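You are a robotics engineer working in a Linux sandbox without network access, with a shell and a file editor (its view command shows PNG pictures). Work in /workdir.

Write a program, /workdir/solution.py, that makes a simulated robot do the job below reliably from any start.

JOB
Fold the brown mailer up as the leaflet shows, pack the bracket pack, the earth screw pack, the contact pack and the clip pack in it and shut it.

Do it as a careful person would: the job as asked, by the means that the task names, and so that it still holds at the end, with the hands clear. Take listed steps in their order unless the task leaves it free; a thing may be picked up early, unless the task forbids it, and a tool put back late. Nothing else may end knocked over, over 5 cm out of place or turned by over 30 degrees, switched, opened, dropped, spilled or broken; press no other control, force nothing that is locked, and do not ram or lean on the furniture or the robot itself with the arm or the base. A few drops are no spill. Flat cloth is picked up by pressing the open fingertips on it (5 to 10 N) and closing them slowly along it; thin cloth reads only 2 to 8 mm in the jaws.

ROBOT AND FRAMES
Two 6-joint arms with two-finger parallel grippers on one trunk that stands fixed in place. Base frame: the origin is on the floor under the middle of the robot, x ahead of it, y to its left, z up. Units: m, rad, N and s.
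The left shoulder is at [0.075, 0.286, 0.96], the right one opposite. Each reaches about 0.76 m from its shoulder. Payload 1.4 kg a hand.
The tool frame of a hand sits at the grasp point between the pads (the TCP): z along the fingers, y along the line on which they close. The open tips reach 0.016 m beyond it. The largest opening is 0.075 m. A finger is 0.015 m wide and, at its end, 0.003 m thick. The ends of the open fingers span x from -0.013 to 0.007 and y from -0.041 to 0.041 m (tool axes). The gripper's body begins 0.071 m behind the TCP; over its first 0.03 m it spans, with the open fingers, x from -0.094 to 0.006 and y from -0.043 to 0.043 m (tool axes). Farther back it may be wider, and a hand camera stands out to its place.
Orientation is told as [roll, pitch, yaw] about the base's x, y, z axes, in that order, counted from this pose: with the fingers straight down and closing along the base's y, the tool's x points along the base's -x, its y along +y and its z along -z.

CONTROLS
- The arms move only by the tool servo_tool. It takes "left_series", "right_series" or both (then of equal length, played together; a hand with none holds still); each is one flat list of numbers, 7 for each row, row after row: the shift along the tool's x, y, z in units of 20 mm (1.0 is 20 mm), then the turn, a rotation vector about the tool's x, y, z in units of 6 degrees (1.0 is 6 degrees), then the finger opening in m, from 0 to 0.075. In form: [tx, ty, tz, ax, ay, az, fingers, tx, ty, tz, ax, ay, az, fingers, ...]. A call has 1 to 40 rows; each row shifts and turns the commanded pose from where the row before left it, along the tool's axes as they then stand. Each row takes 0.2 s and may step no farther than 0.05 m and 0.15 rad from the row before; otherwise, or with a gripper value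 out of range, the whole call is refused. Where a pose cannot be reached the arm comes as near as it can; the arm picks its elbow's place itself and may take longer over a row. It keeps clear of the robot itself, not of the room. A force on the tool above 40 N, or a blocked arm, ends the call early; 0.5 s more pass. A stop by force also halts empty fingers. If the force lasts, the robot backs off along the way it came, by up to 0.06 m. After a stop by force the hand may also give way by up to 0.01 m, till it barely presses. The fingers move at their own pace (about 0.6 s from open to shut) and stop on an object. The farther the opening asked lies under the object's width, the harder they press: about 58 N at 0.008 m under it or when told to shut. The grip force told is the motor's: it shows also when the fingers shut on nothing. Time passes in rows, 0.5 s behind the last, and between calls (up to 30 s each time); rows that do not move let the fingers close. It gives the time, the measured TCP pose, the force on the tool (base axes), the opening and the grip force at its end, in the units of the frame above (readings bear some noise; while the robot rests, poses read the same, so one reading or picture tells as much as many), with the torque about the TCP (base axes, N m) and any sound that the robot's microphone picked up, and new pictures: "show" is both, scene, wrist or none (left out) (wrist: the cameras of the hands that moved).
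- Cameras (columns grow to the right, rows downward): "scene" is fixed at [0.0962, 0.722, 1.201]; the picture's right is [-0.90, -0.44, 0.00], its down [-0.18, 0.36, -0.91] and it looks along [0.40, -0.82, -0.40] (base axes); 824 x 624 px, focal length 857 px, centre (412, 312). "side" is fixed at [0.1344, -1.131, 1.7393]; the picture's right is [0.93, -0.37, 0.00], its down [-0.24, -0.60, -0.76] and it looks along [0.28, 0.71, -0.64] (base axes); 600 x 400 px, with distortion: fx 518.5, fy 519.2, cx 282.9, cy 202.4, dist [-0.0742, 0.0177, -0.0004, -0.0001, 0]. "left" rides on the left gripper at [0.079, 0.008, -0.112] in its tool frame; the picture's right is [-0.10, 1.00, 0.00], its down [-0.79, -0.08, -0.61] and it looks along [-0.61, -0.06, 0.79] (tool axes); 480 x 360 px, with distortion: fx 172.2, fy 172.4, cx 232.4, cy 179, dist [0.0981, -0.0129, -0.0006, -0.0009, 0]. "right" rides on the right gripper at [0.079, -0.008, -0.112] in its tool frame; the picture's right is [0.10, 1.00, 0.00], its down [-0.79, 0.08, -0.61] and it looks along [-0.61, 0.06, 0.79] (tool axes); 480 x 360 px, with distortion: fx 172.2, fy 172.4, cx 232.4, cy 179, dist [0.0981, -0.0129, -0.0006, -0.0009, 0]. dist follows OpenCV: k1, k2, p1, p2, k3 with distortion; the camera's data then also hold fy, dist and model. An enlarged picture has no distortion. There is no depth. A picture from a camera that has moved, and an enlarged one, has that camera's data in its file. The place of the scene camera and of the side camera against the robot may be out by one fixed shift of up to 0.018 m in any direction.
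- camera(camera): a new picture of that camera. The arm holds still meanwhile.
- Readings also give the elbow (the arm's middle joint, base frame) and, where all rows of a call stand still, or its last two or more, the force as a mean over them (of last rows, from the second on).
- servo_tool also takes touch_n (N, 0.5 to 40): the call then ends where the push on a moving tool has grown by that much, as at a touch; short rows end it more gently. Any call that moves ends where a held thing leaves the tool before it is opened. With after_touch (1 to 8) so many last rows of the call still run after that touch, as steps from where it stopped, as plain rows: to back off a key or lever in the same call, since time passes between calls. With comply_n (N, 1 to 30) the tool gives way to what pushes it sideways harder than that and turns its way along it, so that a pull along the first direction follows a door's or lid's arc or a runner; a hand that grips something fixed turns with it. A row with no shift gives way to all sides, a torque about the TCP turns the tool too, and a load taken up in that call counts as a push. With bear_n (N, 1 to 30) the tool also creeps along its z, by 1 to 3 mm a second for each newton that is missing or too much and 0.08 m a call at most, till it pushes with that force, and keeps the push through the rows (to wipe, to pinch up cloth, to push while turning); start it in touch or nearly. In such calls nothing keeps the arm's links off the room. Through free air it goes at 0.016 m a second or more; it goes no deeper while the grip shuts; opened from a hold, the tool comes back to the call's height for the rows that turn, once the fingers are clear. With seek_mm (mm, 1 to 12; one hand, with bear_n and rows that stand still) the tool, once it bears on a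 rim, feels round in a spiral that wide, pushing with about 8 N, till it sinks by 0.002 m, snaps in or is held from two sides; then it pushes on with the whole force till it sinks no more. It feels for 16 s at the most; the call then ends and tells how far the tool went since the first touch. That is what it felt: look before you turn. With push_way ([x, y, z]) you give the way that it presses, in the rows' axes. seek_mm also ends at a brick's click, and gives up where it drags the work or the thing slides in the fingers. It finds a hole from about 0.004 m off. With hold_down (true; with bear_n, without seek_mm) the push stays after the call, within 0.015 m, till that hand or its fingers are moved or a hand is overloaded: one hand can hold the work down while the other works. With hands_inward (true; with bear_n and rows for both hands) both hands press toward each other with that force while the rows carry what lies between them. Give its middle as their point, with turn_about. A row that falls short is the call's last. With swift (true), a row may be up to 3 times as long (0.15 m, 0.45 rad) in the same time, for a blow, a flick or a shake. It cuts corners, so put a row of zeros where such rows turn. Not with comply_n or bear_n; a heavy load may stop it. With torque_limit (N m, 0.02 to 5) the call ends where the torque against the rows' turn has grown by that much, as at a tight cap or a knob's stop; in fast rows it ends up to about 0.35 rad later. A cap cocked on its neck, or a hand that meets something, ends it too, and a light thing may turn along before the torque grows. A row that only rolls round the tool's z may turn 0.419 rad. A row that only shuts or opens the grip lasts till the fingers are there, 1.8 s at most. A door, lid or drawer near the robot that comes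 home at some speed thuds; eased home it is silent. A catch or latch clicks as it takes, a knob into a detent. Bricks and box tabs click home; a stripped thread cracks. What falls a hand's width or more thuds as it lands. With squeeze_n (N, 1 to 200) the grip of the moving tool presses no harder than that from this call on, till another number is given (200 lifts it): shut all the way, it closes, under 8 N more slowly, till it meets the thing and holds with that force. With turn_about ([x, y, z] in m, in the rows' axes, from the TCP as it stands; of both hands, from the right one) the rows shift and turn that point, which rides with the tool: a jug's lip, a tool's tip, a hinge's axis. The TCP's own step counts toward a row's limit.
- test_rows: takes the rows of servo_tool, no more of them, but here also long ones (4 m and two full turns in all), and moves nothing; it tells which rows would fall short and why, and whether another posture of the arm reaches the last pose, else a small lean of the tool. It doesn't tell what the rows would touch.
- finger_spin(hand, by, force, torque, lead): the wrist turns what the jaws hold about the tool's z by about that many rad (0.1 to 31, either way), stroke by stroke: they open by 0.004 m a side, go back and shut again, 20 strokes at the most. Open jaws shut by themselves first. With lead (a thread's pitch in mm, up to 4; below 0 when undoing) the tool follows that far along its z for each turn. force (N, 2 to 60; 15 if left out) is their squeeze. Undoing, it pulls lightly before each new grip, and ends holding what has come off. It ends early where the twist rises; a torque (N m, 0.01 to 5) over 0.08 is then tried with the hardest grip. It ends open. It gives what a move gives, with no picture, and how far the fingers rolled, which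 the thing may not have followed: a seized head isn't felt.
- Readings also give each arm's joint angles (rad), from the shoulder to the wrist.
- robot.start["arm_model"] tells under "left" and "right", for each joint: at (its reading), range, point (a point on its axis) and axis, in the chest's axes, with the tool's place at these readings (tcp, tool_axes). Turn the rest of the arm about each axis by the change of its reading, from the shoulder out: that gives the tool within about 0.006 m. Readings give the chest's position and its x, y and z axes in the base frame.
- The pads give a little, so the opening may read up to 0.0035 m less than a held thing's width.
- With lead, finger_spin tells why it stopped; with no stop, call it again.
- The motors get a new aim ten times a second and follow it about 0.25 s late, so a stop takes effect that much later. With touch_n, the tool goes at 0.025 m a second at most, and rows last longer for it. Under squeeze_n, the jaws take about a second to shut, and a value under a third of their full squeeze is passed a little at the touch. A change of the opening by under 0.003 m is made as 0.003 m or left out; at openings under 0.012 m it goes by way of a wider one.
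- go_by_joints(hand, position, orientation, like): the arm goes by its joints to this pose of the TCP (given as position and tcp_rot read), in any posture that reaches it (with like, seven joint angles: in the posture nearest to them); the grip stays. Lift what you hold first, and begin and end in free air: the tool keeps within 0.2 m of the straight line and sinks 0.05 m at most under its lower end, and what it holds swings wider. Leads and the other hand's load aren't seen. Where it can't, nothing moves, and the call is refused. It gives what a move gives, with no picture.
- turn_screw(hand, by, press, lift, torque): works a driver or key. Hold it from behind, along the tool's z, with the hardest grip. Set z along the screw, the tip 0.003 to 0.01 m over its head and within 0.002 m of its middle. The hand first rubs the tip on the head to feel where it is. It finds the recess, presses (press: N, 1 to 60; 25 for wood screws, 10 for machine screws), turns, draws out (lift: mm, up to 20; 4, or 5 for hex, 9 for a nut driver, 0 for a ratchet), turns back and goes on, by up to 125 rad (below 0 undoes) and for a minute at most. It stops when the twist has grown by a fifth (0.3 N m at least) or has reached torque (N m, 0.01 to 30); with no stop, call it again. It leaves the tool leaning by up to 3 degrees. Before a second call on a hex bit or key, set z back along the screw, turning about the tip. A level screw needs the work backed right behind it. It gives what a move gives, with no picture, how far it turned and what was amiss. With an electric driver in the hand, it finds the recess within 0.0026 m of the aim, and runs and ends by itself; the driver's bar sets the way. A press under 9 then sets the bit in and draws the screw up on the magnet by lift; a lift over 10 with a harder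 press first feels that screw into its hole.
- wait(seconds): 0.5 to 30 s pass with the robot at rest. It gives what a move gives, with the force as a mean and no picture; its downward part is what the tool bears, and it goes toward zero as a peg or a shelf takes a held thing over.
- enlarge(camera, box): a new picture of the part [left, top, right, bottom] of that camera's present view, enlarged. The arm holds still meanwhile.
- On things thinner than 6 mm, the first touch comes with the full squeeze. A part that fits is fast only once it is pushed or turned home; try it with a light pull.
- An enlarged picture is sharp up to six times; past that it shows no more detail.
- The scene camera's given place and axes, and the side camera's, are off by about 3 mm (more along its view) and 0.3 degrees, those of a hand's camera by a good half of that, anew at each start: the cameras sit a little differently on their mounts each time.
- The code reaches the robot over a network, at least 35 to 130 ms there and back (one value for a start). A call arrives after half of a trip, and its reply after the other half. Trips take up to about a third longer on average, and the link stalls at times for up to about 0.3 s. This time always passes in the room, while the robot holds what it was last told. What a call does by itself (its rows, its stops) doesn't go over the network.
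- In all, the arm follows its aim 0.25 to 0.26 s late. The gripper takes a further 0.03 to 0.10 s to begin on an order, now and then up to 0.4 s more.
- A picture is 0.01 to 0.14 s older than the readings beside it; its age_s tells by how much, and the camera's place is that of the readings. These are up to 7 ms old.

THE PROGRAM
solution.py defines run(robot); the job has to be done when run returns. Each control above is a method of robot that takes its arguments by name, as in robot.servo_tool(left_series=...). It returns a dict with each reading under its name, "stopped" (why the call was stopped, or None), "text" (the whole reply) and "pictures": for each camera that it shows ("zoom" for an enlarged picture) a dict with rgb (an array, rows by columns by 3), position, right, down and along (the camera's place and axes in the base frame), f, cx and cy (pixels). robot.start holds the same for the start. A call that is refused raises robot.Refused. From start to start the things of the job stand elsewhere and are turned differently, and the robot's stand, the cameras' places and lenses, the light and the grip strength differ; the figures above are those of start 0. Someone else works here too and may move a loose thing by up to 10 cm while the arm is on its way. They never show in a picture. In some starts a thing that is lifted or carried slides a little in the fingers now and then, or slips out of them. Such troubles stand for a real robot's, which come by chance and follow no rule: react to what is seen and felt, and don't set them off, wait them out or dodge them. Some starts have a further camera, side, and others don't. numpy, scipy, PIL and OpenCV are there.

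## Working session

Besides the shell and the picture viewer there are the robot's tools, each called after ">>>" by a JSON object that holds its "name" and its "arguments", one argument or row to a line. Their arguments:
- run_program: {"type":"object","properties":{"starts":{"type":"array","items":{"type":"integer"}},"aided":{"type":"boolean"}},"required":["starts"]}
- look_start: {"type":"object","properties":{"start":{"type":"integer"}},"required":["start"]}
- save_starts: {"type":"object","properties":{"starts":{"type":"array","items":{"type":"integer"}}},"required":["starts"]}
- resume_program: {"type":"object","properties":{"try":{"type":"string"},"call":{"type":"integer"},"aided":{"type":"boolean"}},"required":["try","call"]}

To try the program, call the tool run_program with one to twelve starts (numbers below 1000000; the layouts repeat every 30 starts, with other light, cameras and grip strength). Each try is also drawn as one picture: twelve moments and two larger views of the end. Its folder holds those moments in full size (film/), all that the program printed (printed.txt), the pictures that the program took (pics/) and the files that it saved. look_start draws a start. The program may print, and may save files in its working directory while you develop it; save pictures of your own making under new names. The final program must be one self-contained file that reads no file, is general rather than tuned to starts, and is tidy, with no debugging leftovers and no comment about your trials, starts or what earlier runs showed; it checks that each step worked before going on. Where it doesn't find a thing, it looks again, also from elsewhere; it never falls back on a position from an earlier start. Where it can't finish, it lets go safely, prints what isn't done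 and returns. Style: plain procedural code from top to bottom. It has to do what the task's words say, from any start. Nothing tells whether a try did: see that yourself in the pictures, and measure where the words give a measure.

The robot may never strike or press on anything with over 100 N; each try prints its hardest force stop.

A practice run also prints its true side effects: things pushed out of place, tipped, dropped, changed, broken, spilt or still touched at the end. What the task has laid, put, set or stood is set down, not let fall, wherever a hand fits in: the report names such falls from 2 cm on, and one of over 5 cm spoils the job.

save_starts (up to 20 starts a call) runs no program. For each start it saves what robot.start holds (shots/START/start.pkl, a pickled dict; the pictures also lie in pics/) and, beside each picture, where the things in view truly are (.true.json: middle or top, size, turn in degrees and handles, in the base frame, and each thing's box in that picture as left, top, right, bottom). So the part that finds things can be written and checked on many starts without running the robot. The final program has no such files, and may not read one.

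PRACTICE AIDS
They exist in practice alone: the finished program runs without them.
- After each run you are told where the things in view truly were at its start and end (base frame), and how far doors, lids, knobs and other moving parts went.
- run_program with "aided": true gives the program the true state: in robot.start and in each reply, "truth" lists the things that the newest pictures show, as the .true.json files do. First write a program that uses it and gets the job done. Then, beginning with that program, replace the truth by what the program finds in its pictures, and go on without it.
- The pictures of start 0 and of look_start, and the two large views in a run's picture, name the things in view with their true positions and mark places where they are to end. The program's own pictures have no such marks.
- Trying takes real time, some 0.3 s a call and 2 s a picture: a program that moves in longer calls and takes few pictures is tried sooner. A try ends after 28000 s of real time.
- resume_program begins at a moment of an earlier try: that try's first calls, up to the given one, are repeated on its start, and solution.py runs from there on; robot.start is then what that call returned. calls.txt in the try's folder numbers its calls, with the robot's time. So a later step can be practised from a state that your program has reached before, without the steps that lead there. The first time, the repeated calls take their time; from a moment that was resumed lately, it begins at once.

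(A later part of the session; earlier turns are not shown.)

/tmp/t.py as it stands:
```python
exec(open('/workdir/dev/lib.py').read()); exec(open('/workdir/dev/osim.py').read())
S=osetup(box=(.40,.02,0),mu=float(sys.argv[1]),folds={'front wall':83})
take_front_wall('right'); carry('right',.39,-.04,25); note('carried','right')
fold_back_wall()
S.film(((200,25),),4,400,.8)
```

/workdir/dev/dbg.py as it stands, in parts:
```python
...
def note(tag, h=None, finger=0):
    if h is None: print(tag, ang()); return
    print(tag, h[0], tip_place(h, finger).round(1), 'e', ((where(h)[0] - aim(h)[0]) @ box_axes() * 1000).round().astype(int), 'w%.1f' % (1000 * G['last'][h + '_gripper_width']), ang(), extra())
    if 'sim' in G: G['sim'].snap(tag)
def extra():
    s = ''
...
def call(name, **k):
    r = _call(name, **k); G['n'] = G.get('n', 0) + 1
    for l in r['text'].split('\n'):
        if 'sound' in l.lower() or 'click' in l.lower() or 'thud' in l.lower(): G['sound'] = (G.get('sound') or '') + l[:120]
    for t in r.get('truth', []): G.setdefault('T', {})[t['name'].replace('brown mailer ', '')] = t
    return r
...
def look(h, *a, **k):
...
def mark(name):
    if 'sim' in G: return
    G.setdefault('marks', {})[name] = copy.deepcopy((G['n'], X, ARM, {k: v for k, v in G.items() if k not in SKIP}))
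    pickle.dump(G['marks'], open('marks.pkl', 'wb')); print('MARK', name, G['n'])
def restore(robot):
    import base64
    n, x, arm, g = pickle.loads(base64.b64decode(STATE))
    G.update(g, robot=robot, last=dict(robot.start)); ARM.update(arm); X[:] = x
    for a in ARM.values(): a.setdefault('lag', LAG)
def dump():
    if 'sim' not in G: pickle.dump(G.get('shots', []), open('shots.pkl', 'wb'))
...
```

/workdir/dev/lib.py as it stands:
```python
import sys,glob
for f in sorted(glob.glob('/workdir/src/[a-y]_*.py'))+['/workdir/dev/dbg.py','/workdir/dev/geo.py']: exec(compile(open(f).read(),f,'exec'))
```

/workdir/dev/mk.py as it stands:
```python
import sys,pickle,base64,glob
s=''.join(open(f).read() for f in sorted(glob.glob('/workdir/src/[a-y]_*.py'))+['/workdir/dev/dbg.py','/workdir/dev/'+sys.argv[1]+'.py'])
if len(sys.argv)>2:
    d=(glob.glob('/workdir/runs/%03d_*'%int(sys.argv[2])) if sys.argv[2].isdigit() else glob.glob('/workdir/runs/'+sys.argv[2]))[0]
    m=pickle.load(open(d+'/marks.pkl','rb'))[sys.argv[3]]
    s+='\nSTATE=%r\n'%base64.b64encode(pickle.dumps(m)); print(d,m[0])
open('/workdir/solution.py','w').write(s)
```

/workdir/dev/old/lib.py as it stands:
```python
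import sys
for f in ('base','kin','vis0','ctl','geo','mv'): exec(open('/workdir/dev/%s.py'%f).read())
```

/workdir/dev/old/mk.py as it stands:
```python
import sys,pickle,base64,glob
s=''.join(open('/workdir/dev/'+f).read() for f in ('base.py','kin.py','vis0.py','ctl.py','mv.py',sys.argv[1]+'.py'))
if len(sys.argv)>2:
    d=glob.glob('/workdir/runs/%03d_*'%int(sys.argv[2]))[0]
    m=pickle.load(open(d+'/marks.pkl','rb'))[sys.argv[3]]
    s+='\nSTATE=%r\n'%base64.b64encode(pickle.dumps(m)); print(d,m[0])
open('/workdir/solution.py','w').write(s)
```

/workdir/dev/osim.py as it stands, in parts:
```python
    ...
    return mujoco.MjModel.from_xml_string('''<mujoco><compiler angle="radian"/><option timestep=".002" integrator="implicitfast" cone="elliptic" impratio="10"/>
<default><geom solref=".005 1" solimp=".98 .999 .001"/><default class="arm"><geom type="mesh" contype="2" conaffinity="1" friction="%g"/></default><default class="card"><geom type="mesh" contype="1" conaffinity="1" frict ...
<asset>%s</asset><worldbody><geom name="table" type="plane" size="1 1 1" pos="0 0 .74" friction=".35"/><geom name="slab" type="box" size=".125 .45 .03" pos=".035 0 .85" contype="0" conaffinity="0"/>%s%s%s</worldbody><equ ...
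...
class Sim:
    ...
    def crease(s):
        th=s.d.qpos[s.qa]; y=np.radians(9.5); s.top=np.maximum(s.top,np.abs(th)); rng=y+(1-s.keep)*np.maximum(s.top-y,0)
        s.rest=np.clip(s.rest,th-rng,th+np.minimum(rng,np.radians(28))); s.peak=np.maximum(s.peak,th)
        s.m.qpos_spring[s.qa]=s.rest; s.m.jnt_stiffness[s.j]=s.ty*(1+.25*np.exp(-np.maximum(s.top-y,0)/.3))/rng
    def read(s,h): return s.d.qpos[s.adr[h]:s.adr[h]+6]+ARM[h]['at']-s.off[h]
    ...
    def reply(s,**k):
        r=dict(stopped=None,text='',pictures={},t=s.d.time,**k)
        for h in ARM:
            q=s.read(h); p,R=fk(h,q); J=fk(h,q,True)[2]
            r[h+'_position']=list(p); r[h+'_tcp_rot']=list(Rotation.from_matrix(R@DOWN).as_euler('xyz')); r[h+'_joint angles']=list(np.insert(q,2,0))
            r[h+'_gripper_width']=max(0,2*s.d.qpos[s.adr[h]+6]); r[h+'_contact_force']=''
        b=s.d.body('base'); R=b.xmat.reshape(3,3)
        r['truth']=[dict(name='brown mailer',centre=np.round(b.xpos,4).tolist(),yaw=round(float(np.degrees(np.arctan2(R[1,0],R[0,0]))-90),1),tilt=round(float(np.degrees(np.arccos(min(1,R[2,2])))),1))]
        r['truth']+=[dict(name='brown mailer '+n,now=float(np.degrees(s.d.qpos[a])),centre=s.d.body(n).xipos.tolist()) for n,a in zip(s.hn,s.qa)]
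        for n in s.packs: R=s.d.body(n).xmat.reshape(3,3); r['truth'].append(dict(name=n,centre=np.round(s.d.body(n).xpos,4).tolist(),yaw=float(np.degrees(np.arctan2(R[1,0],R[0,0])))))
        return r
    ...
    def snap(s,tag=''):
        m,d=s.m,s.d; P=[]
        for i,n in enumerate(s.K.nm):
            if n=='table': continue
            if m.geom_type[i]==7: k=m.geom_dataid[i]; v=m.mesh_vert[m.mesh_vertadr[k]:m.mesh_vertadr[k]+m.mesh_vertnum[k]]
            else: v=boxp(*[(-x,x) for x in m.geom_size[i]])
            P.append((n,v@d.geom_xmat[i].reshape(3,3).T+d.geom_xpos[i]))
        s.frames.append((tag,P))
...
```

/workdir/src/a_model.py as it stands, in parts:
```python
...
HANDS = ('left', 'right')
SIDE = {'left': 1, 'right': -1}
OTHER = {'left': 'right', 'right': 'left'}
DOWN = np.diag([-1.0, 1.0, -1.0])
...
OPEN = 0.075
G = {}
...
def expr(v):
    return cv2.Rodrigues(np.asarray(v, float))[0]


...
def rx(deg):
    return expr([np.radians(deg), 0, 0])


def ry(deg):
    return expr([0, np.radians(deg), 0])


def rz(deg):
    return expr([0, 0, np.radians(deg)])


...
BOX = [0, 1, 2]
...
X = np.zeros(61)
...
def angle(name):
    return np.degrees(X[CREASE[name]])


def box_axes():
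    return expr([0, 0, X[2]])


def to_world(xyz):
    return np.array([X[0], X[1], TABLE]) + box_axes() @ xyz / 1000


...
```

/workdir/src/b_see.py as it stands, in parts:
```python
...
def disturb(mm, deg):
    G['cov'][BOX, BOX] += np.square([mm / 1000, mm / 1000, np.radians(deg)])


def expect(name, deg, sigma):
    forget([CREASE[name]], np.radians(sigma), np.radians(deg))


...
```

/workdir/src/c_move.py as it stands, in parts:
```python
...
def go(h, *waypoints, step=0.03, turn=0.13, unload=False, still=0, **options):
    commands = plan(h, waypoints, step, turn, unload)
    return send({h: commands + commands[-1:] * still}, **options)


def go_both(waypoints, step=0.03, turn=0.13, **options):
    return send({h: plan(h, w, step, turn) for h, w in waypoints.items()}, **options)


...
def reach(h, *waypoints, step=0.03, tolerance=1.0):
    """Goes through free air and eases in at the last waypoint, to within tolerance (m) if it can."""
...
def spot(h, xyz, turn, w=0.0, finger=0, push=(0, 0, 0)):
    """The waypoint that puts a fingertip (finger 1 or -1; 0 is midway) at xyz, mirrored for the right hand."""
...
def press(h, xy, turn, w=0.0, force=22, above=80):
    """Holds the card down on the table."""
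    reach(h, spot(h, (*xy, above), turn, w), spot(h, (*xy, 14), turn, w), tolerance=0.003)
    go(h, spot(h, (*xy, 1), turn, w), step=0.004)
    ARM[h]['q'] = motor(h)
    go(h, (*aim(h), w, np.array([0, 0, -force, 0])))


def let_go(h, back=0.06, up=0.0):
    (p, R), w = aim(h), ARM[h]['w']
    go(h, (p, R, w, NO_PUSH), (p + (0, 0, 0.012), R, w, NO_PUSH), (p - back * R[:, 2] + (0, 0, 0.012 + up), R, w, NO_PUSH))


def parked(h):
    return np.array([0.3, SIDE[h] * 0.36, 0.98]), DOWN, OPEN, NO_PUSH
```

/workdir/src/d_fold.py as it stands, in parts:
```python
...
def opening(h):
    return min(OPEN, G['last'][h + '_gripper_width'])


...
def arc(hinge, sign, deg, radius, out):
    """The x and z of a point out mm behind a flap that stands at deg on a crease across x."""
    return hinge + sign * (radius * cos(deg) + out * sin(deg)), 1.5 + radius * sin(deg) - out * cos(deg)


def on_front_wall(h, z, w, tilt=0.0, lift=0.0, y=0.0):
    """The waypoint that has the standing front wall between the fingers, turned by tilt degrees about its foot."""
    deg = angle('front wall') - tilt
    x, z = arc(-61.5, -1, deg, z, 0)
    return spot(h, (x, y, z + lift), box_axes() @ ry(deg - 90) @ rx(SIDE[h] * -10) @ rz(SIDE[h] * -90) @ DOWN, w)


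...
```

>>> {"name": "resume_program", "arguments": {
  "try": "025_start20",
  "call": 130,
  "aided": true
}}

```text
start 20: the program ran to its end; ended at 221 s after 20 calls; force stops 0; side effects: none; picture: runs/028_start20/film.png
truly, at the start (base frame, m): brown mailer middle [0.391, 0.021, 0.741], turned -93.0 degrees; bracket pack middle [0.426, 0.355, 0.752], turned -137.0 degrees; brown mailer inside top [0.395, 0.021, 0.743], turned -93.0 degrees; earth screw pack middle [0.582, 0.207, 0.749], turned -159.0 degrees; contact pack middle [0.422, -0.367, 0.75], turned -88.0 degrees; clip pack middle [0.504, -0.269, 0.749], turned 121.0 degrees; brown mailer left front ear middle [0.306, 0.153, 0.741], turned to -0.0 degrees (shut 90.0, open 0.0); brown mailer front wall middle [0.298, 0.026, 0.741], turned to 0.0 degrees (shut 90.0, open 0.0); brown mailer left outer wall middle [0.398, 0.156, 0.741], turned to 0.0 degrees (shut 90.0, open 0.0); brown mailer right front ear middle [0.293, -0.101, 0.741], turned to -0.0 degrees (shut 90.0, open 0.0); brown mailer left wall top middle [0.399, 0.191, 0.741], turned to 0.0 degrees (shut 90.0, open 0.0); brown mailer right outer wall middle [0.384, -0.113, 0.741], turned to 0.0 degrees (shut 90.0, open 0.0); brown mailer right wall top middle [0.383, -0.148, 0.741], turned to 0.0 degrees (shut 90.0, open 0.0); brown mailer left inner wall middle [0.401, 0.225, 0.741], turned to 0.0 degrees (shut 90.0, open 0.0); brown mailer right inner wall middle [0.381, -0.182, 0.741], turned to 0.0 degrees (shut 90.0, open 0.0); brown mailer left back ear middle [0.489, 0.144, 0.741], turned to 0.0 degrees (shut 90.0, open 0.0)
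truly, at the end (base frame, m): brown mailer middle [0.382, -0.041, 0.742], turned -65.0 degrees; bracket pack middle [0.426, 0.355, 0.752], turned -137.0 degrees; brown mailer inside top [0.386, -0.04, 0.743], turned -65.0 degrees; earth screw pack middle [0.582, 0.207, 0.749], turned -159.0 degrees; contact pack middle [0.422, -0.367, 0.75], turned -88.0 degrees; clip pack middle [0.512, -0.28, 0.749], turned 115.0 degrees; brown mailer front wall middle [0.322, -0.069, 0.772], turned to 81.6 degrees (shut 90.0, open 0.0); brown mailer right front ear middle [0.373, -0.185, 0.771], turned to -4.1 degrees (shut 90.0, open 0.0); brown mailer left front ear middle [0.267, 0.046, 0.771], turned to -3.6 degrees (shut 90.0, open 0.0); brown mailer right outer wall middle [0.438, -0.164, 0.742], turned to 0.2 degrees (shut 90.0, open 0.0); brown mailer left outer wall middle [0.326, 0.081, 0.742], turned to 0.0 degrees (shut 90.0, open 0.0); brown mailer back wall middle [0.467, -0.003, 0.742], turned to -0.0 degrees (shut 90.0, open 0.0); brown mailer right wall top middle [0.453, -0.196, 0.742], turned to 0.0 degrees (shut 90.0, open 0.0); brown mailer left wall top middle [0.311, 0.113, 0.742], turned to -0.0 degrees (shut 90.0, open 0.0); brown mailer right back ear middle [0.518, -0.119, 0.742], turned to 0.5 degrees (shut 90.0, open 0.0); brown mailer right inner wall middle [0.467, -0.227, 0.742], turned to 0.0 degrees (shut 90.0, open 0.0)
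truly, parts that move: brown mailer left front ear turns from 90 (shut) to 0 (open) degrees: -0 at the start, -4.2 to -0 on the way, -3.6 at the end; brown mailer front wall turns from 90 (shut) to 0 (open) degrees: 0 at the start, 0 to 83.8 on the way, 81.6 at the end; brown mailer left outer wall turns from 90 (shut) to 0 (open) degrees: 0 at the start, 0 to 0.5 on the way, 0 at the end; brown mailer right front ear turns from 90 (shut) to 0 (open) degrees: -0 at the start, -4.2 to -0 on the way, -4.1 at the end; brown mailer left wall top turns from 90 (shut) to 0 (open) degrees: 0 at the start, 0 to 0 on the way, -0 at the end; brown mailer right outer wall turns from 90 (shut) to 0 (open) degrees: 0 at the start, 0 to 0.3 on the way, 0.2 at the end; brown mailer right wall top turns from 90 (shut) to 0 (open) degrees: 0 at the start, 0 to 0 on the way, 0 at the end; brown mailer left inner wall turns from 90 (shut) to 0 (open) degrees: 0 at the start, 0 to 0 on the way, -0 at the end
grip r [-62.4   1.4  22.8] e [ 2 -1 -1] w2.2 fwa=83 lfea=-4 rfea=-4 | 398 24 1 a-2 t0 
MARK g 138
carried r [-64.    2.9  23.6] e [ 0 -3 -3] w2.3 fwa=83 lfea=-4 rfea=-4 | 381 -46 2 a24 t1 
MARK c 139
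tilt8 r [-70.9   6.5  24.6] e [-4 -6 -1] w2.3 fwa=75 lfea=-4 rfea=-4 | 377 -51 3 a24 t1 
[-0.185, -0.171, 2.016] [0.01, 0.11, 0.08]
tilt16 r [-74.8   5.9  21.9] e [-5 -6 -3] w2.3 fwa=68 lfea=-4 rfea=-4 | 376 -51 2 a25 t1 
[-0.321, -0.162, 2.044] [-0.02, 0.13, 0.07]
tilt22 r [-75.2   6.2  22.3] e [-3 -6 -2] w2.3 fwa=62 lfea=-4 rfea=-4 | 377 -51 3 a25 t1 
[-0.433, -0.157, 2.064] [-0.03, 0.15, 0.07]
tilt28 r [-76.    5.8  17.8] e [-2 -6 -5] w2.3 fwa=57 lfea=-4 rfea=-4 | 378 -51 1 a25 t0 
[-0.537, -0.147, 2.084] [-0.03, 0.15, 0.07]
tilt34 r [-78.8   6.6  15.5] e [-3 -6 -6] w2.3 fwa=51 lfea=-4 rfea=-4 | 377 -52 1 a25 t0 
[-0.637, -0.138, 2.099] [0.02, 0.2, -0.01]
tilt40 r [-79.8   6.6  13.1] e [-2 -6 -7] w2.3 fwa=45 lfea=-4 rfea=-4 | 378 -52 1 a25 t0 
[-0.74, -0.126, 2.119] [0.03, 0.21, -0.02]
tilt46 r [-80.8   7.   12. ] e [-1 -7 -6] w2.3 fwa=42 lfea=-4 rfea=-4 | 378 -52 1 a26 t0 
[-0.799, -0.114, 2.131] [-0.03, 0.21, 0.01]
back r [-56.3  -0.1  26. ] e [8 0 0] w2.3 fwa=84 lfea=-4 rfea=-4 | 385 -39 3 a25 t1 
off r [-59.   -1.9 115.3] e [15  2  4] w40.4 fwa=82 lfea=-4 rfea=-4 | 382 -41 1 a25 t0 
{'name': 'brown mailer', 'centre': [0.382, -0.041, 0.742], 'size': [0.206, 0.123, 0.003], 'yaw': -65.0, 'tilt': 0, 'foot_top_z': [0.74, 0.743]}
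```

```bash
cd /workdir
python - <<'EOF'
s=open('src/d_fold.py').read()
i=s.index('def on_front_wall')
s=s[:i]+'''def on_front_wall(h, z, w, lift=0.0, y=0.0):
    """The waypoint that has the standing front wall between the fingers."""
    deg = angle('front wall')
    x, z = arc(-61.5, -1, deg, z, 0)
    return spot(h, (x, y, z + lift), box_axes() @ ry(deg - 90) @ rx(SIDE[h] * -5) @ rz(SIDE[h] * -90) @ DOWN, w)


def take_front_wall(h):
    reach(h, on_front_wall(h, 130, 0.04), on_front_wall(h, 80, 0.04))
    reach(h, on_front_wall(h, 18, 0.04), step=0.015, tolerance=0.002)
    go(h, on_front_wall(h, 18, 0), still=5, squeeze_n=35)
    note('grip', h)
    return 0.0005 < opening(h) < 0.008


def carry(h, x, y, yaw):
    """Slides the mailer, held by its front wall, to this place."""
    start, goal = X[BOX], np.array([x, y, np.radians(yaw)])
    path = []
    for share in np.linspace(0, 1, 7):
        X[BOX] = start + share * (goal - start)
        path.append(on_front_wall(h, 18, 0, 2))
    go(h, *path, step=0.015)
    disturb(3, 2)


def tipped(waypoint, deg):
    """The waypoint carried along when the blank is tipped up on the ends of its right flaps."""
    p, R, w, push = waypoint
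    foot, Q = to_world((56, -233, 0)), expr(box_axes() @ (0.883, 0.469, 0) * np.radians(deg))
    return foot + Q @ (p - foot), Q @ R, w, push


def fold_back_wall(h='left', tilt=32, gap=0.016):
    o = OTHER[h]

    def fork(deg, y=62, w=gap, roll=-90):
        x, z = arc(61.5, 1, deg, 205, 0)
        psi = np.interp(deg, (45, 60, 90, 120, 145), (-3, -15, -40, -55, -60))
        return spot(h, (x, y, z), box_axes() @ ry(-deg) @ rz(SIDE[h] * psi) @ rx(SIDE[h] * roll) @ DOWN, w)

    held = on_front_wall(o, 18, 0, 2)
    go(o, *[tipped(held, tilt * i / 4) for i in range(1, 5)], step=0.02)
    note('tilt', o)
    reach(h, spot(h, (230, 230, 260), (-45, -20, 0), OPEN), tipped(fork(0, 170, OPEN), tilt), tipped(fork(0, 120, OPEN), tilt))
    note('beside', h)
    go(h, tipped(fork(0, 62, OPEN), tilt), step=0.015)
    note('in', h)
    go(h, tipped(fork(1), tilt), still=2)
    note('fork', h)
    mark('fork')
    shares = np.linspace(0.1, 1, 10)
    go_both({o: [tipped(held, tilt * (1 - s)) for s in shares], h: [tipped(fork(1 + 27 * s), tilt * (1 - s)) for s in shares]})
    note('level', h)
    go(o, on_front_wall(o, 18, 0.04), still=2, squeeze_n=200)
    go(o, on_front_wall(o, 110, 0.04))
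    note('free', h)
    turn = (-22, -10, 0)
    reach(o, spot(o, (-30, 200, 150), turn), spot(o, (20, 200, 70), turn))
    go(o, spot(o, (20, 200, 14), turn), step=0.01)
    press(o, (20, 200), turn, above=14)
    note('hold', o)
    for degs in ((40, 55), (70, 90), (105, 120), (135, 144, 150)):
        go(h, *[fork(deg) for deg in degs], step=0.025)
        note(degs[-1], h)
    call('wait', seconds=5)
    go(h, *[fork(deg) for deg in range(135, 85, -15)], fork(88, 62, OPEN), step=0.025)
    note('back', h)
    go(h, fork(88, 150, OPEN), parked(h))
    note('done', h)
    let_go(o, 0.1)
'''
open('src/d_fold.py','w').write(s)
s=open('dev/osim.py').read()
s=s.replace('np.radians(28)','np.radians(42)').replace('density="170"','density="240"')
open('dev/osim.py','w').write(s)
s=open('dev/dbg.py').read()
s=s.replace("""    if 'sim' in G: G['sim'].snap(tag)""","""    if 'sim' in G: G['sim'].snap(tag)
    elif G.get('film'): call('camera', camera=G['film'])""")
open('dev/dbg.py','w').write(s)
s=open('dev/osim.py').read()
s=s.replace("for n,a in zip(s.hn,s.qa)]\n","for n,a in zip(s.hn,s.qa)]\n",1)
open('dev/osim.py','w').write(s)
EOF
grep -n "def ang" -A3 dev/dbg.py | head; time python /tmp/t.py 0.6
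```

```text
24:def ang(r=None):
25-    T = truth(r); m = T.get('brown mailer', {})
26-    return ' '.join(short_name(n) + '=%.0f' % t['now'] for n, t in sorted(T.items()) if 'now' in t and abs(t['now']) > G.get('min', 1.5)) + (' | %.0f %.0f %.0f a%.0f t%.0f' % (*(np.array(m['centre']) * 1000 - [0, 0, 741]), m['yaw'] + 90, m['tilt']) if m else '')
27-def note(tag, h=None, finger=0):
grip r [-61.8   0.4  19.7] e [2 0 0] w2.7 fwa=83 | 402 20 0 a0 t0  :: r.f+1.0>fw:24 r.f+1.1>fw:13 r.f-1.0>fw:18 r.f-1.1>fw:18
carried r [-65.4   1.   20.9] e [-2 -1 -1] w2.7 fwa=83 | 389 -42 1 a25 t0  :: r.f+1.0>fw:24 r.f+1.1>fw:13 r.f-1.0>fw:19 r.f-1.1>fw:18
tilt r [-39.4  46.9 155.4] e [ 0 -1 -2] w2.7 fwa=82 | 420 -63 122 a29 t32  :: r.f+1.0>fw:24 r.f+1.1>fw:13 r.f-1.0>fw:19 r.f-1.1>fw:18
beside l [283.1  90.3 114.2] e [ 1  0 -1] w75.0 fwa=81 | 418 -63 122 a30 t32  :: r.f+1.0>fw:24 r.f+1.1>fw:13 r.f-1.0>fw:19 r.f-1.1>fw:18
in l [277.8  38.4  89. ] e [-1  0  1] w75.0 fwa=81 | 418 -63 122 a30 t31  :: r.f+1.0>fw:24 r.f+1.1>fw:13 r.f-1.0>fw:19 r.f-1.1>fw:18
fork l [278.7  37.8  89.5] e [-1  1 -2] w16.0 fwa=82 | 418 -63 123 a29 t31  :: l.f+1.0>tf:0 l.f+1.1>tf:0 r.f+1.0>fw:24 r.f+1.1>fw:13 r.f-1.0>fw:19 r.f-1.1>fw:18
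level l [244.   63.1  98.8] e [ 1  1 -2] w16.0 bwa=2 fwa=98 li=2 | 385 -42 18 a25 t15  :: l.f+1.0>tf:0 l.f+1.1>tf:1 r.f+1.0>fw:24 r.f+1.1>fw:13 r.f-1.0>fw:19 r.f-1.1>fw:18
free l [243.3  63.3  98.7] e [ 1  1 -2] w16.0 fwa=82 | 386 -41 18 a25 t16  :: l.f+1.1>tf:1 r.f+1.0>fw:36 r.f+1.1>fw:21 r.f-1.0>fw:29 r.f-1.1>fw:27
hold r [ 21.  197.    4.1] e [-1  1 -3] w0.0 bwa=6 fwa=83 li=5 riwa=6 rowa=3 rwto=6 | 379 -49 40 a28 t14  :: l.f+1.0>tf:2 l.f+1.1>tf:1 r.f-1.0>riw:27
55 l [187.5  64.  172.6] e [ 8  2 -1] w16.1 bwa=26 fwa=84 li=6 riwa=8 rowa=3 rwto=8 | 374 -56 51 a30 t19  :: l.f+1.0>lid:5 l.f+1.0>tf:4 l.f+1.1>tf:1 r.f-1.0>riw:31
90 l [ 60.7  61.6 209.8] e [-1  0  0] w16.0 bwa=11 fwa=82 | 368 -51 1 a31 t0  :: l.f+1.0>lid:4 l.f+1.0>tf:4 r.f-1.0>riw:35
120 l [-41.9  61.8 181.2] e [-1  0 -1] w16.0 bwa=11 fwa=82 | 368 -52 1 a31 t0  :: r.f-1.0>riw:35
150 l [-116.5   61.7  105.7] e [ 0  0 -1] w16.0 bwa=11 fwa=82 | 368 -52 1 a31 t0  :: r.f-1.0>riw:35 WARN {'l.l5.0/slab': -7}
back l [ 68.7  62.1 209.5] e [0 0 0] w75.0 bwa=10 fwa=82 | 368 -54 0 a31 t0  :: r.f-1.0>riw:35 WARN {'l.l5.0/slab': -18}
done l [ 89.2 398.6 224.9] e [ 0 -1  0] w75.0 bwa=11 fwa=83 | 368 -56 0 a31 t0  :: r.f-1.0>riw:35
real	0m5.440s
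user	0m5.415s
sys	0m0.113s
```

View /tmp/l.png

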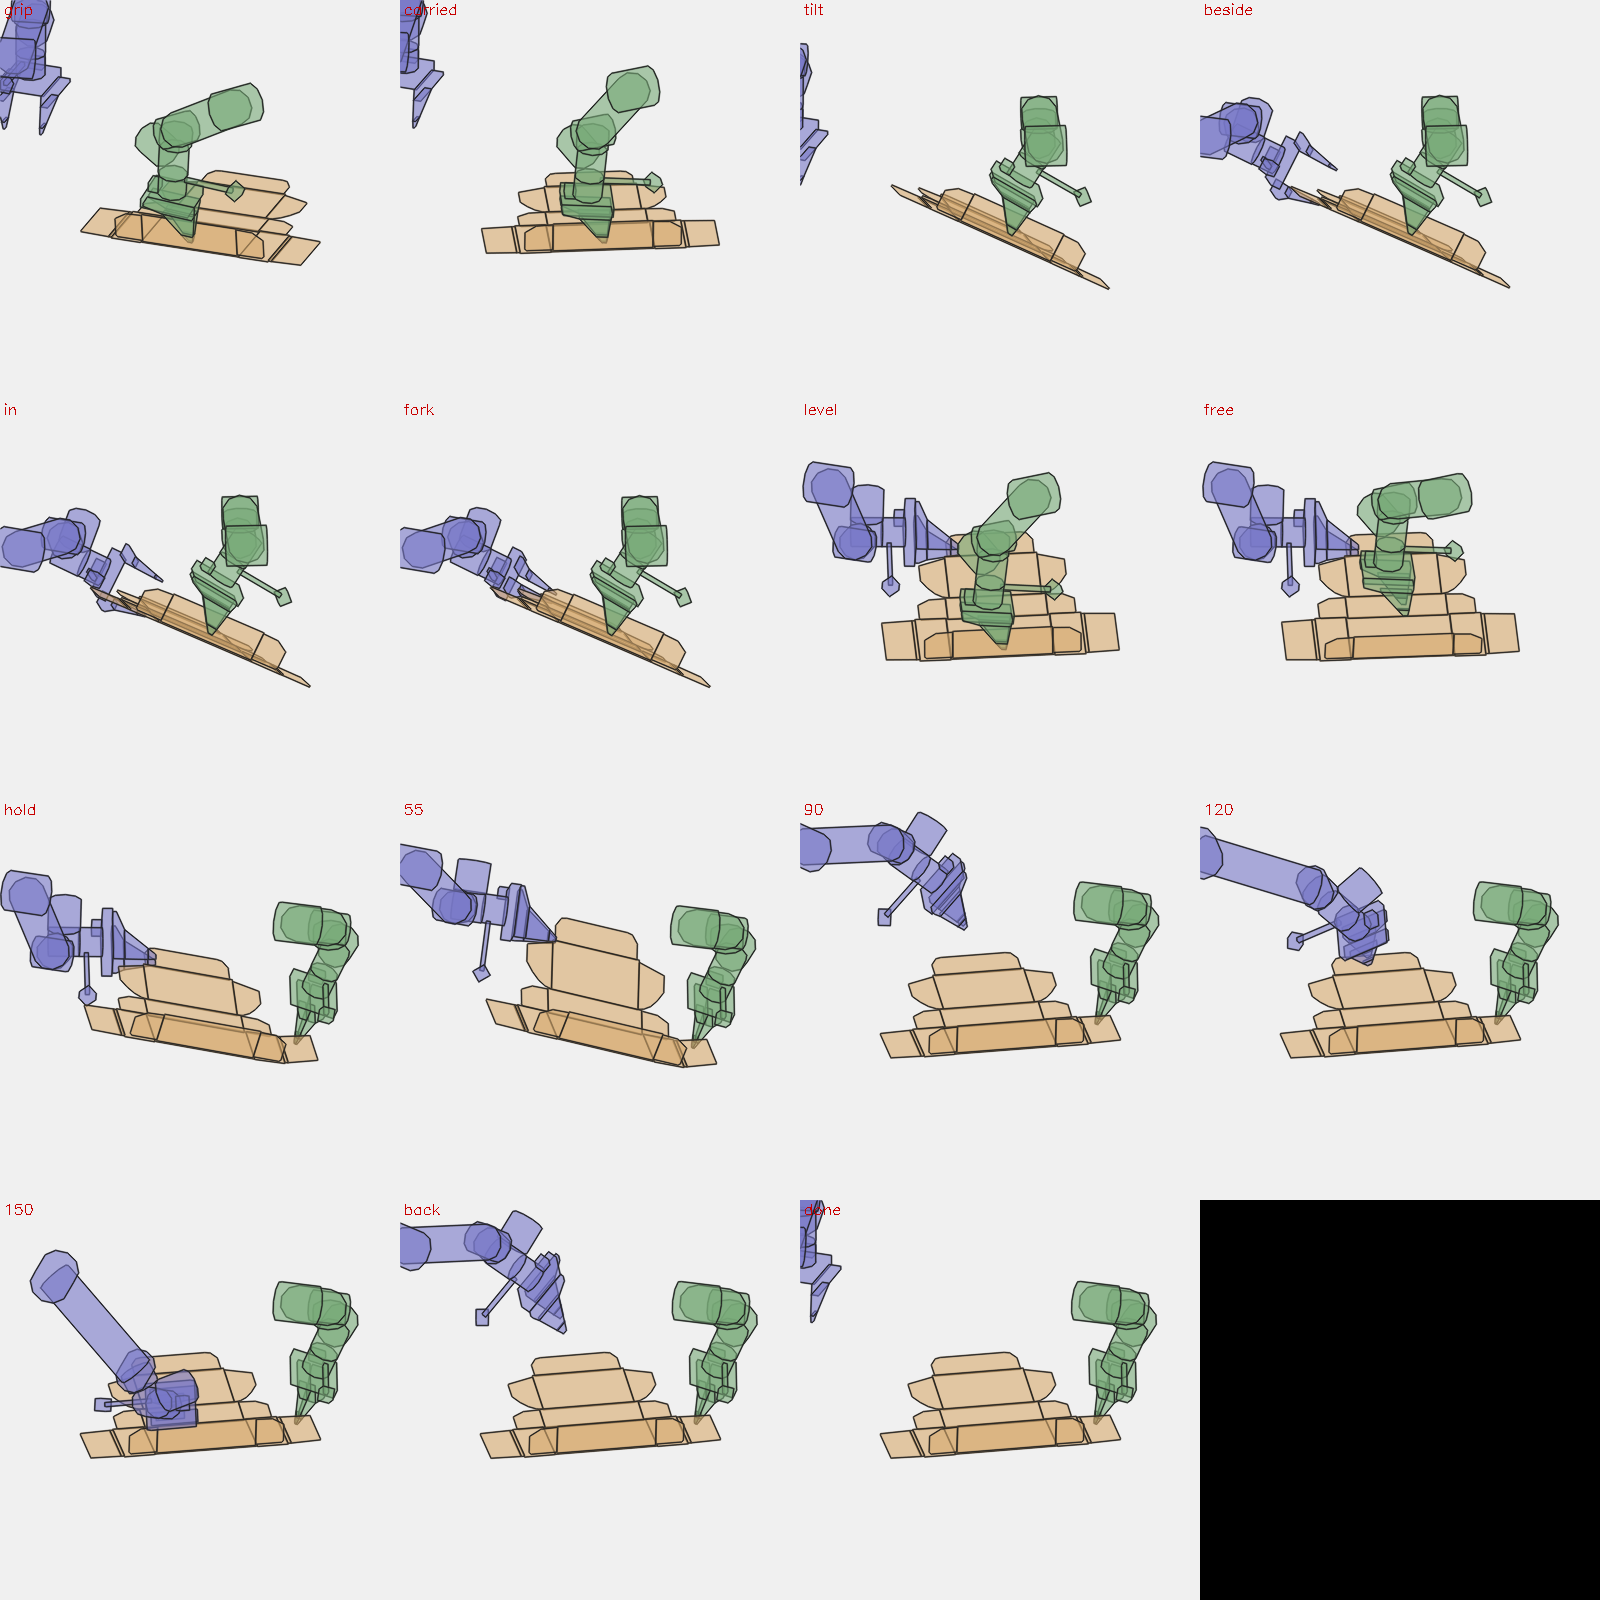

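```bash
cd /workdir; python - <<'EOF'
s=open('src/d_fold.py').read()
i=s.index("    turn = (-22, -10, 0)\n    reach(o, spot(o, (-30, 200")
s=s[:i]+'''    turn = (-25, -5, -90)
    go(o, spot(o, (-12, 0, 100), turn, 0.04), spot(o, (-12, 0, 40), turn, 0.04))
    go(o, spot(o, (-12, 0, 14), turn, 0.04), step=0.008)
    press(o, (-12, 0), turn, 0.04, above=14)
    note('hold', o)
    for degs in ((40, 55), (70, 85, 97)):
        go(h, *[fork(deg) for deg in degs], step=0.025)
        note(degs[-1], h)
    go(h, *[fork(deg) for deg in (80, 65, 50)], step=0.025)
    mark('half')
    let_go(o, 0.1)
    turn = (0, -15, 0)
    go(o, spot(o, (-30, 203, 130), turn, 0.048))
    note('moved', o)
    press(o, (-30, 203), turn, 0.048, above=100)
    note('hold', o)
    for degs in ((70, 90), (105, 120), (135, 144, 150)):
        go(h, *[fork(deg) for deg in degs], step=0.025)
        note(degs[-1], h)
    call('wait', seconds=5)
    go(h, *[fork(deg) for deg in range(135, 85, -15)], fork(88, 62, OPEN), step=0.025)
    note('back', h)
    go(h, fork(88, 150, OPEN), parked(h))
    note('done', h)
    let_go(o, 0.1)
'''
s=s.replace('''        x, z = arc(61.5, 1, deg, 205, 0)
        psi = np.interp(deg, (45, 60, 90, 120, 145), (-3, -15, -40, -55, -60))
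        return spot(h, (x, y, z), box_axes() @ ry(-deg) @ rz(SIDE[h] * psi) @ rx(SIDE[h] * roll) @ DOWN, w)
''','''        x, z = arc(61.5, 1, deg, 205, 0)
        psi = np.interp(deg, (45, 60, 90, 120, 145), (-3, -15, -40, -55, -60))
        R = box_axes() @ ry(-np.interp(deg, (0, 105, 150), (0, 105, 130))) @ rz(SIDE[h] * psi) @ rx(SIDE[h] * roll) @ DOWN
        return spot(h, (x, y, z), R, w)
''').replace('gap=0.016','gap=0.02')
open('src/d_fold.py','w').write(s)
EOF
sed -i "s/carry('right',.39,-.04,25)/carry('right',.41,-.04,25)/; s/^S.film.*/S.frames=S.frames[6:]; S.film(((200,25),),4,300,.8)/" /tmp/t.py; time python /tmp/t.py 0.6
```

```text
grip r [-61.8   0.4  19.7] e [2 0 0] w2.7 fwa=83 | 402 20 0 a0 t0  :: r.f+1.0>fw:24 r.f+1.1>fw:13 r.f-1.0>fw:18 r.f-1.1>fw:18
carried r [-65.4   0.9  20.9] e [-2 -1 -1] w2.7 fwa=83 | 409 -42 1 a25 t0  :: r.f+1.0>fw:24 r.f+1.1>fw:13 r.f-1.0>fw:19 r.f-1.1>fw:18
tilt r [-39.3  46.9 155.4] e [ 0 -1 -2] w2.7 fwa=82 | 440 -63 122 a29 t32  :: r.f+1.0>fw:24 r.f+1.1>fw:13 r.f-1.0>fw:19 r.f-1.1>fw:18
beside l [283.2  90.3 114. ] e [ 1  0 -1] w75.0 fwa=81 | 438 -63 122 a30 t31  :: r.f+1.0>fw:24 r.f+1.1>fw:13 r.f-1.0>fw:19 r.f-1.1>fw:18
in l [276.7  38.8  88.7] e [-2  0  0] w75.0 fwa=81 | 438 -63 122 a30 t31  :: r.f+1.0>fw:24 r.f+1.1>fw:13 r.f-1.0>fw:19 r.f-1.1>fw:18
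fork l [278.7  37.7  89.7] e [-1  1 -2] w20.0 fwa=82 | 438 -63 122 a30 t31  :: l.f+1.0>tf:0 l.f+1.1>tf:0 r.f+1.0>fw:24 r.f+1.1>fw:13 r.f-1.0>fw:19 r.f-1.1>fw:18
level l [244.   63.1  99. ] e [ 1  1 -2] w20.0 bwa=2 fwa=98 li=2 | 406 -42 18 a25 t14  :: l.f+1.0>tf:0 l.f+1.1>tf:1 r.f+1.0>fw:24 r.f+1.1>fw:13 r.f-1.0>fw:19 r.f-1.1>fw:18
free l [243.3  63.4  98.8] e [ 1  1 -2] w20.0 fwa=82 | 406 -41 17 a25 t15  :: l.f+1.1>tf:1 r.f+1.0>fw:36 r.f+1.1>fw:21 r.f-1.0>fw:29 r.f-1.1>fw:27
hold r [-8.4 -0.7  7.3] e [ 0  0 -3] w39.8 bwa=20 fwa=83 li=7 | 409 -40 0 a25 t0  :: l.f+1.0>tf:1 l.f+1.1>tf:1 r.f+1.0>base:25 r.f-1.0>base:5
55 l [182.   62.3 171. ] e [ 3  0 -2] w20.1 bwa=48 fwa=83 li=6 | 409 -40 0 a25 t0  :: l.f+1.0>tf:1 l.f+1.1>tf:1 r.f+1.0>base:28
97 l [ 57.2  64.6 209.7] e [20  3  2] w20.4 bwa=82 fwa=83 li=7 tfl=9 | 408 -39 0 a25 t0  :: l.f+1.0>tf:5 l.f+1.1>tf:6 r.f+1.0>base:32 r.l3.2>lid:5 r.l3.2>tf:6
moved r [-30.4 202.2 128.2] e [ 0  1 -3] w48.0 bwa=47 fwa=83 | 408 -39 0 a25 t0  :: l.f+1.0>tf:0 l.f+1.1>tf:5 r.f+1.0>base:31 r.l3.2>lid:2 r.l3.2>tf:6
hold r [-30.6 203.1   4.1] e [0 0 0] w48.0 bwa=47 fwa=83 | 408 -39 0 a25 t0  :: l.f+1.0>tf:0 l.f+1.1>tf:0 r.f+1.0>riw:15 r.f-1.0>riw:11
90 l [ 65.4  62.7 209.4] e [4 1 0] w20.1 bwa=82 fwa=83 li=6 tfl=2 | 408 -40 0 a26 t0  :: l.f+1.0>tf:0 l.f+1.1>tf:0 r.f+1.0>riw:19 r.f-1.0>riw:14
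120 l [-37.8  59.7 185.4] e [ 3 -2  3] w20.1 bwa=111 fwa=83 li=6 | 407 -40 1 a26 t0  :: l.f+1.0>tf:2 l.f+1.1>tf:1 r.f+1.0>riw:16 r.f-1.0>riw:13
150 l [-115.    58.9  110.9] e [ 1 -3  4] w20.1 bwa=141 fwa=83 li=6 | 407 -40 0 a26 t0  :: l.f+1.0>tf:2 r.f+1.0>riw:16 r.f-1.0>riw:13
back l [ 70.   61.4 210.2] e [ 1 -1  1] w75.0 bwa=78 fwa=83 | 406 -40 0 a26 t0  :: l.f+1.0>tf:1 l.f+1.1>tf:0 r.f+1.0>riw:19 r.f-1.0>riw:13 WARN {'l.l5.0/slab': 15}
done l [ 71.1 407.  224.9] e [ 0 -1  0] w75.0 bwa=66 fwa=83 | 407 -40 0 a26 t0  :: l.f+1.0>tf:1 l.f+1.1>tf:0 r.f+1.0>riw:26 r.f-1.0>riw:15
real	0m6.314s
user	0m6.366s
sys	0m0.070s
```

```bash
cd /workdir; python - <<'EOF'
s=open('src/d_fold.py').read()
s=s.replace('''    turn = (-25, -5, -90)
    go(o, spot(o, (-12, 0, 100), turn, 0.04), spot(o, (-12, 0, 40), turn, 0.04))
    go(o, spot(o, (-12, 0, 14), turn, 0.04), step=0.008)
    press(o, (-12, 0), turn, 0.04, above=14)
''','''    turn = (-25, -20, -90)
    go(o, spot(o, (-12, -25, 100), turn), spot(o, (8, -25, 40), turn))
    go(o, spot(o, (8, -25, 14), turn), step=0.008)
    press(o, (8, -25), turn, force=16, above=14)
''').replace('(70, 85, 97)','(70, 82, 92)').replace('(135, 144, 150)','(135, 146, 154)')
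s=s.replace('''    go(h, *[fork(deg) for deg in range(135, 85, -15)], fork(88, 62, OPEN), step=0.025)
    note('back', h)
    go(h, fork(88, 150, OPEN), parked(h))
''','''    go(h, *[fork(deg) for deg in range(142, 81, -12)], fork(82, 62, OPEN), step=0.025)
    note('back', h)
    let_go(h, 0.1)
    go(h, parked(h))
''')
open('src/d_fold.py','w').write(s)
EOF
python /tmp/t.py 0.6 | tail -12
cat > dev/e17.py <<'EOF'
def run(robot):
    restore(robot); G['min']=1.5; G['film']='side' if 'side' in robot.start.get('pictures',{}) else 'scene'
    carry('right',.41,-.04,25)
    fold_back_wall()
    expect('back wall',80,6); expect('lid',0,3); disturb(5,2)
    for h in HANDS:
        reach(h,spot(h,(-60,200,150),(-25,-25,-30),OPEN)); look(h)
    mark('back'); dump()
EOF
cd dev; python mk.py e17 28 g
```

```text
level l [244.   63.1  99. ] e [ 1  1 -2] w20.0 bwa=2 fwa=98 li=2 | 406 -42 18 a25 t14  :: l.f+1.0>tf:0 l.f+1.1>tf:1 r.f+1.0>fw:24 r.f+1.1>fw:13 r.f-1.0>fw:19 r.f-1.1>fw:18
free l [243.3  63.4  98.8] e [ 1  1 -2] w20.0 fwa=82 | 406 -41 17 a25 t15  :: l.f+1.1>tf:1 r.f+1.0>fw:36 r.f+1.1>fw:21 r.f-1.0>fw:29 r.f-1.1>fw:27
hold r [ 14.3 -26.4   6.2] e [ 0  0 -3] w0.0 bwa=20 fwa=83 li=7 | 411 -38 0 a25 t0  :: l.f+1.0>tf:1 l.f+1.1>tf:1 r.f+1.0>base:20
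55 l [182.   62.2 171.1] e [ 3  0 -2] w20.1 bwa=48 fwa=83 li=6 | 411 -38 0 a25 t0  :: l.f+1.0>tf:1 l.f+1.1>tf:1 r.f+1.0>base:21
92 l [ 58.3  61.5 210.1] e [4 0 1] w20.1 bwa=85 fwa=83 li=6 tfl=2 | 411 -38 0 a25 t0  :: l.f+1.0>tf:1 l.f+1.1>tf:1 r.f+1.0>base:21
moved r [-30.6 202.  126.8] e [ 0  1 -4] w48.0 bwa=48 fwa=83 | 411 -38 0 a25 t0  :: l.f+1.0>tf:1 l.f+1.1>tf:1 r.f+1.0>base:21
hold r [-31.5 202.8   4. ] e [0 0 0] w48.0 bwa=48 fwa=83 | 411 -38 0 a25 t0  :: r.f+1.0>riw:14 r.f-1.0>riw:12
90 l [ 65.1  61.5 210.1] e [3 0 0] w20.1 bwa=83 fwa=83 li=6 tfl=2 | 410 -38 1 a25 t0  :: l.f+1.0>tf:1 l.f+1.1>tf:1 r.f+1.0>riw:20 r.f-1.0>riw:15
120 l [-37.8  60.1 184.9] e [ 3 -2  3] w20.1 bwa=112 fwa=83 li=6 | 409 -38 1 a25 t0  :: l.f+1.0>tf:2 l.f+1.1>tf:1 r.f+1.0>riw:22 r.f-1.0>riw:16
154 l [-121.5   58.9   99.3] e [ 1 -3  5] w20.1 bwa=144 fwa=83 lbea=-3 li=8 rbea=-3 | 409 -38 0 a25 t0  :: l.f+1.0>tf:1 r.f+1.0>riw:21 r.f-1.0>riw:16 WARN {'l.l5.0/slab': 14}
back l [ 90.3  62.1 207.9] e [0 0 0] w75.0 bwa=73 fwa=83 | 409 -38 0 a26 t0  :: l.f+1.0>tf:1 l.f+1.1>tf:0 r.f+1.0>riw:16 r.f-1.0>riw:18 WARN {'l.l5.0/slab': 7}
done l [ 71. 407. 225.] e [ 0 -1  0] w75.0 bwa=68 fwa=83 | 409 -38 0 a26 t0  :: r.f+1.0>riw:16 r.f-1.0>riw:13
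/workdir/runs/028_start20 138
```

>>> {"name": "resume_program", "arguments": {
  "try": "028_start20",
  "call": 138,
  "aided": true
}}

```text
start 20: the program ran to its end; ended at 285 s after 57 calls; force stops 1, the hardest at 40 N; side effects: so box left back ear is still touched; so screws is still touched; picture: runs/029_start20/film.png
truly, at the start (base frame, m): brown mailer middle [0.391, 0.021, 0.741], turned -93.0 degrees; bracket pack middle [0.426, 0.355, 0.752], turned -137.0 degrees; brown mailer inside top [0.395, 0.021, 0.743], turned -93.0 degrees; earth screw pack middle [0.582, 0.207, 0.749], turned -159.0 degrees; contact pack middle [0.422, -0.367, 0.75], turned -88.0 degrees; clip pack middle [0.504, -0.269, 0.749], turned 121.0 degrees; brown mailer left front ear middle [0.306, 0.153, 0.741], turned to -0.0 degrees (shut 90.0, open 0.0); brown mailer front wall middle [0.298, 0.026, 0.741], turned to 0.0 degrees (shut 90.0, open 0.0); brown mailer left outer wall middle [0.398, 0.156, 0.741], turned to 0.0 degrees (shut 90.0, open 0.0); brown mailer right front ear middle [0.293, -0.101, 0.741], turned to -0.0 degrees (shut 90.0, open 0.0); brown mailer left wall top middle [0.399, 0.191, 0.741], turned to 0.0 degrees (shut 90.0, open 0.0); brown mailer right outer wall middle [0.384, -0.113, 0.741], turned to 0.0 degrees (shut 90.0, open 0.0); brown mailer right wall top middle [0.383, -0.148, 0.741], turned to 0.0 degrees (shut 90.0, open 0.0); brown mailer left inner wall middle [0.401, 0.225, 0.741], turned to 0.0 degrees (shut 90.0, open 0.0); brown mailer right inner wall middle [0.381, -0.182, 0.741], turned to 0.0 degrees (shut 90.0, open 0.0); brown mailer left back ear middle [0.489, 0.144, 0.741], turned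 to 0.0 degrees (shut 90.0, open 0.0)
truly, at the end (base frame, m): brown mailer middle [0.452, -0.051, 0.751], turned -76.0 degrees; bracket pack middle [0.426, 0.355, 0.752], turned -137.0 degrees; brown mailer inside top [0.456, -0.05, 0.753], turned -76.0 degrees; earth screw pack middle [0.505, 0.163, 0.749], turned -178.0 degrees; contact pack middle [0.422, -0.367, 0.75], turned -88.0 degrees; clip pack middle [0.516, -0.292, 0.749], turned 118.0 degrees; brown mailer left back ear middle [0.507, 0.094, 0.769], turned to 4.5 degrees (shut 90.0, open 0.0); brown mailer left outer wall middle [0.419, 0.079, 0.753], turned to 0.1 degrees (shut 90.0, open 0.0); brown mailer left lid wing middle [0.603, 0.099, 0.782], turned to 44.3 degrees (shut 90.0, open 0.0); brown mailer left wall top middle [0.41, 0.113, 0.754], turned to 0.1 degrees (shut 90.0, open 0.0); brown mailer back wall middle [0.54, -0.029, 0.766], turned to 15.8 degrees (shut 90.0, open 0.0); brown mailer left inner wall middle [0.402, 0.146, 0.754], turned to 0.0 degrees (shut 90.0, open 0.0); brown mailer right front ear middle [0.404, -0.195, 0.767], turned to -3.6 degrees (shut 90.0, open 0.0); brown mailer right inner wall middle [0.502, -0.249, 0.757], turned to 3.1 degrees (shut 90.0, open 0.0); brown mailer lid middle [0.626, -0.007, 0.764], turned to -31.0 degrees (shut 90.0, open 0.0); brown mailer right wall top middle [0.494, -0.216, 0.752], turned to 3.3 degrees (shut 90.0, open 0.0)
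truly, parts that move: brown mailer left front ear turns from 90 (shut) to 0 (open) degrees: -0 at the start, -9.3 to -0 on the way, -5 at the end; brown mailer front wall turns from 90 (shut) to 0 (open) degrees: 0 at the start, 0 to 139.9 on the way, 54.2 at the end; brown mailer left outer wall turns from 90 (shut) to 0 (open) degrees: 0 at the start, 0 to 7.2 on the way, 0.1 at the end; brown mailer right front ear turns from 90 (shut) to 0 (open) degrees: -0 at the start, -9.5 to -0 on the way, -3.6 at the end; brown mailer left wall top turns from 90 (shut) to 0 (open) degrees: 0 at the start, 0 to 0.3 on the way, 0.1 at the end; brown mailer right outer wall turns from 90 (shut) to 0 (open) degrees: 0 at the start, 0 to 7.3 on the way, 0.9 at the end; brown mailer right wall top turns from 90 (shut) to 0 (open) degrees: 0 at the start, 0 to 6.9 on the way, 3.3 at the end; brown mailer left inner wall turns from 90 (shut) to 0 (open) degrees: 0 at the start, 0 to 0.1 on the way, 0 at the end
dest at 49 N stopped in row 2 (right hand): the force on the 
55 l [218.5  82.   47.2] e [121 -26 122] w12.3 fwa=82 lbea=8 lfea=-5 llwi=12 lowa=4 li=-28 rfea=-5 | 500 14 20 a15 t18  SHORT 444
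92 l [201.   69.5   0.2] e [0 0 0] w19.6 bwa=26 fwa=68 lbea=11 lfea=-5 llwi=85 li=-35 rfea=-5 | 501 12 4 a13 t3  SHORT 459 STOP left hand out of reach, approached as far as the arm can: row 16 (row 16: joint 3 at its end (1 is at the shoulder); short by 0.008 m and 0.07 rad) le
MARK half 167
moved r [ -1.9  17.8 153.6] e [0 0 0] w48.4 bwa=16 fwa=54 lbea=5 lfea=-5 llwi=64 li=-27 rfea=-4 | 455 -48 7 a12 t3  SHORT 436 STOP right joints allow a turn about the tool's z of: [3.491, -0.698] stops so far: 3, the hardest at 49 N stopped in row 2 (left hand): the held thing lef
hold r [-30.8 193.8   8.2] e [-5  2 -7] w47.8 bwa=16 lbea=4 llwi=62 rfea=-4 riwa=10 rwto=5 | 457 -50 6 a13 t4 
90 l [147.   50.    9.4] e [0 0 0] w19.5 bwa=16 lbea=4 llwi=62 rfea=-4 riwa=10 rwto=5 | 457 -50 6 a13 t4  SHORT 456 STOP left hand out of reach, approached as far as the arm can: row 1 (row 1: joint 3 at its end (1 is at the shoulder); short by 0.012 m and 0.035 rad) lef
120 l [139.6  55.    6.7] e [0 0 0] w19.6 bwa=16 lbea=6 llwi=61 rfea=-4 riwa=10 rwto=4 | 457 -50 6 a13 t4  SHORT 463 STOP left hand out of reach, approached as far as the arm can: row 2 (row 2: joint 3 at its end (1 is at the shoulder); short by 0.041 m and 0.105 rad) lef
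154 l [135.4  57.    5. ] e [0 0 0] w19.6 bwa=16 lbea=7 llwi=60 rfea=-4 riwa=10 rwto=4 | 456 -50 6 a13 t4  SHORT 381 STOP left hand out of reach, approached as far as the arm can: row 1 (row 1: joint 3, 4 at its end (1 is at the shoulder); short by 0.013 m and 0.035 rad) 
back l [117.2  65.7 -10.1] e [0 0 0] w19.6 bwa=16 lbea=8 llwi=60 rfea=-4 riwa=10 rwto=4 | 455 -50 6 a13 t5  SHORT 465 STOP left hand out of reach, approached as far as the arm can: row 2 (row 2: joint 3, 4 at its end (1 is at the shoulder); short by 0.038 m and 0.105 rad) 
done l [106.9  62.5   6.2] e [0 0 0] w72.5 bwa=16 lbea=4 llwi=48 rfea=-4 riwa=11 rwto=3 | 455 -50 7 a13 t5  SHORT 431 STOP left hand out of reach, approached as far as the arm can: row 1 (row 1: joint 3, 4 at its end (1 is at the shoulder); short by 0.025 m and 0.052 rad) 
 look#0 l False 0.00 moved [ 0.2 -0.1  0.2] fwa=83/? bwa=80/16 li=0/-31 lbea=-0/4 llwi=-0/45 rfea=0/-4 rwto=0/3 riwa=0/3
 look#1 r False 0.41 moved [-0.3 -0.6 -0.4] fwa=83/? bwa=80/16 li=0/-31 lbea=-0/4 llwi=-0/44 rfea=0/-4 rwto=0/3 riwa=0/3
MARK back 195
```

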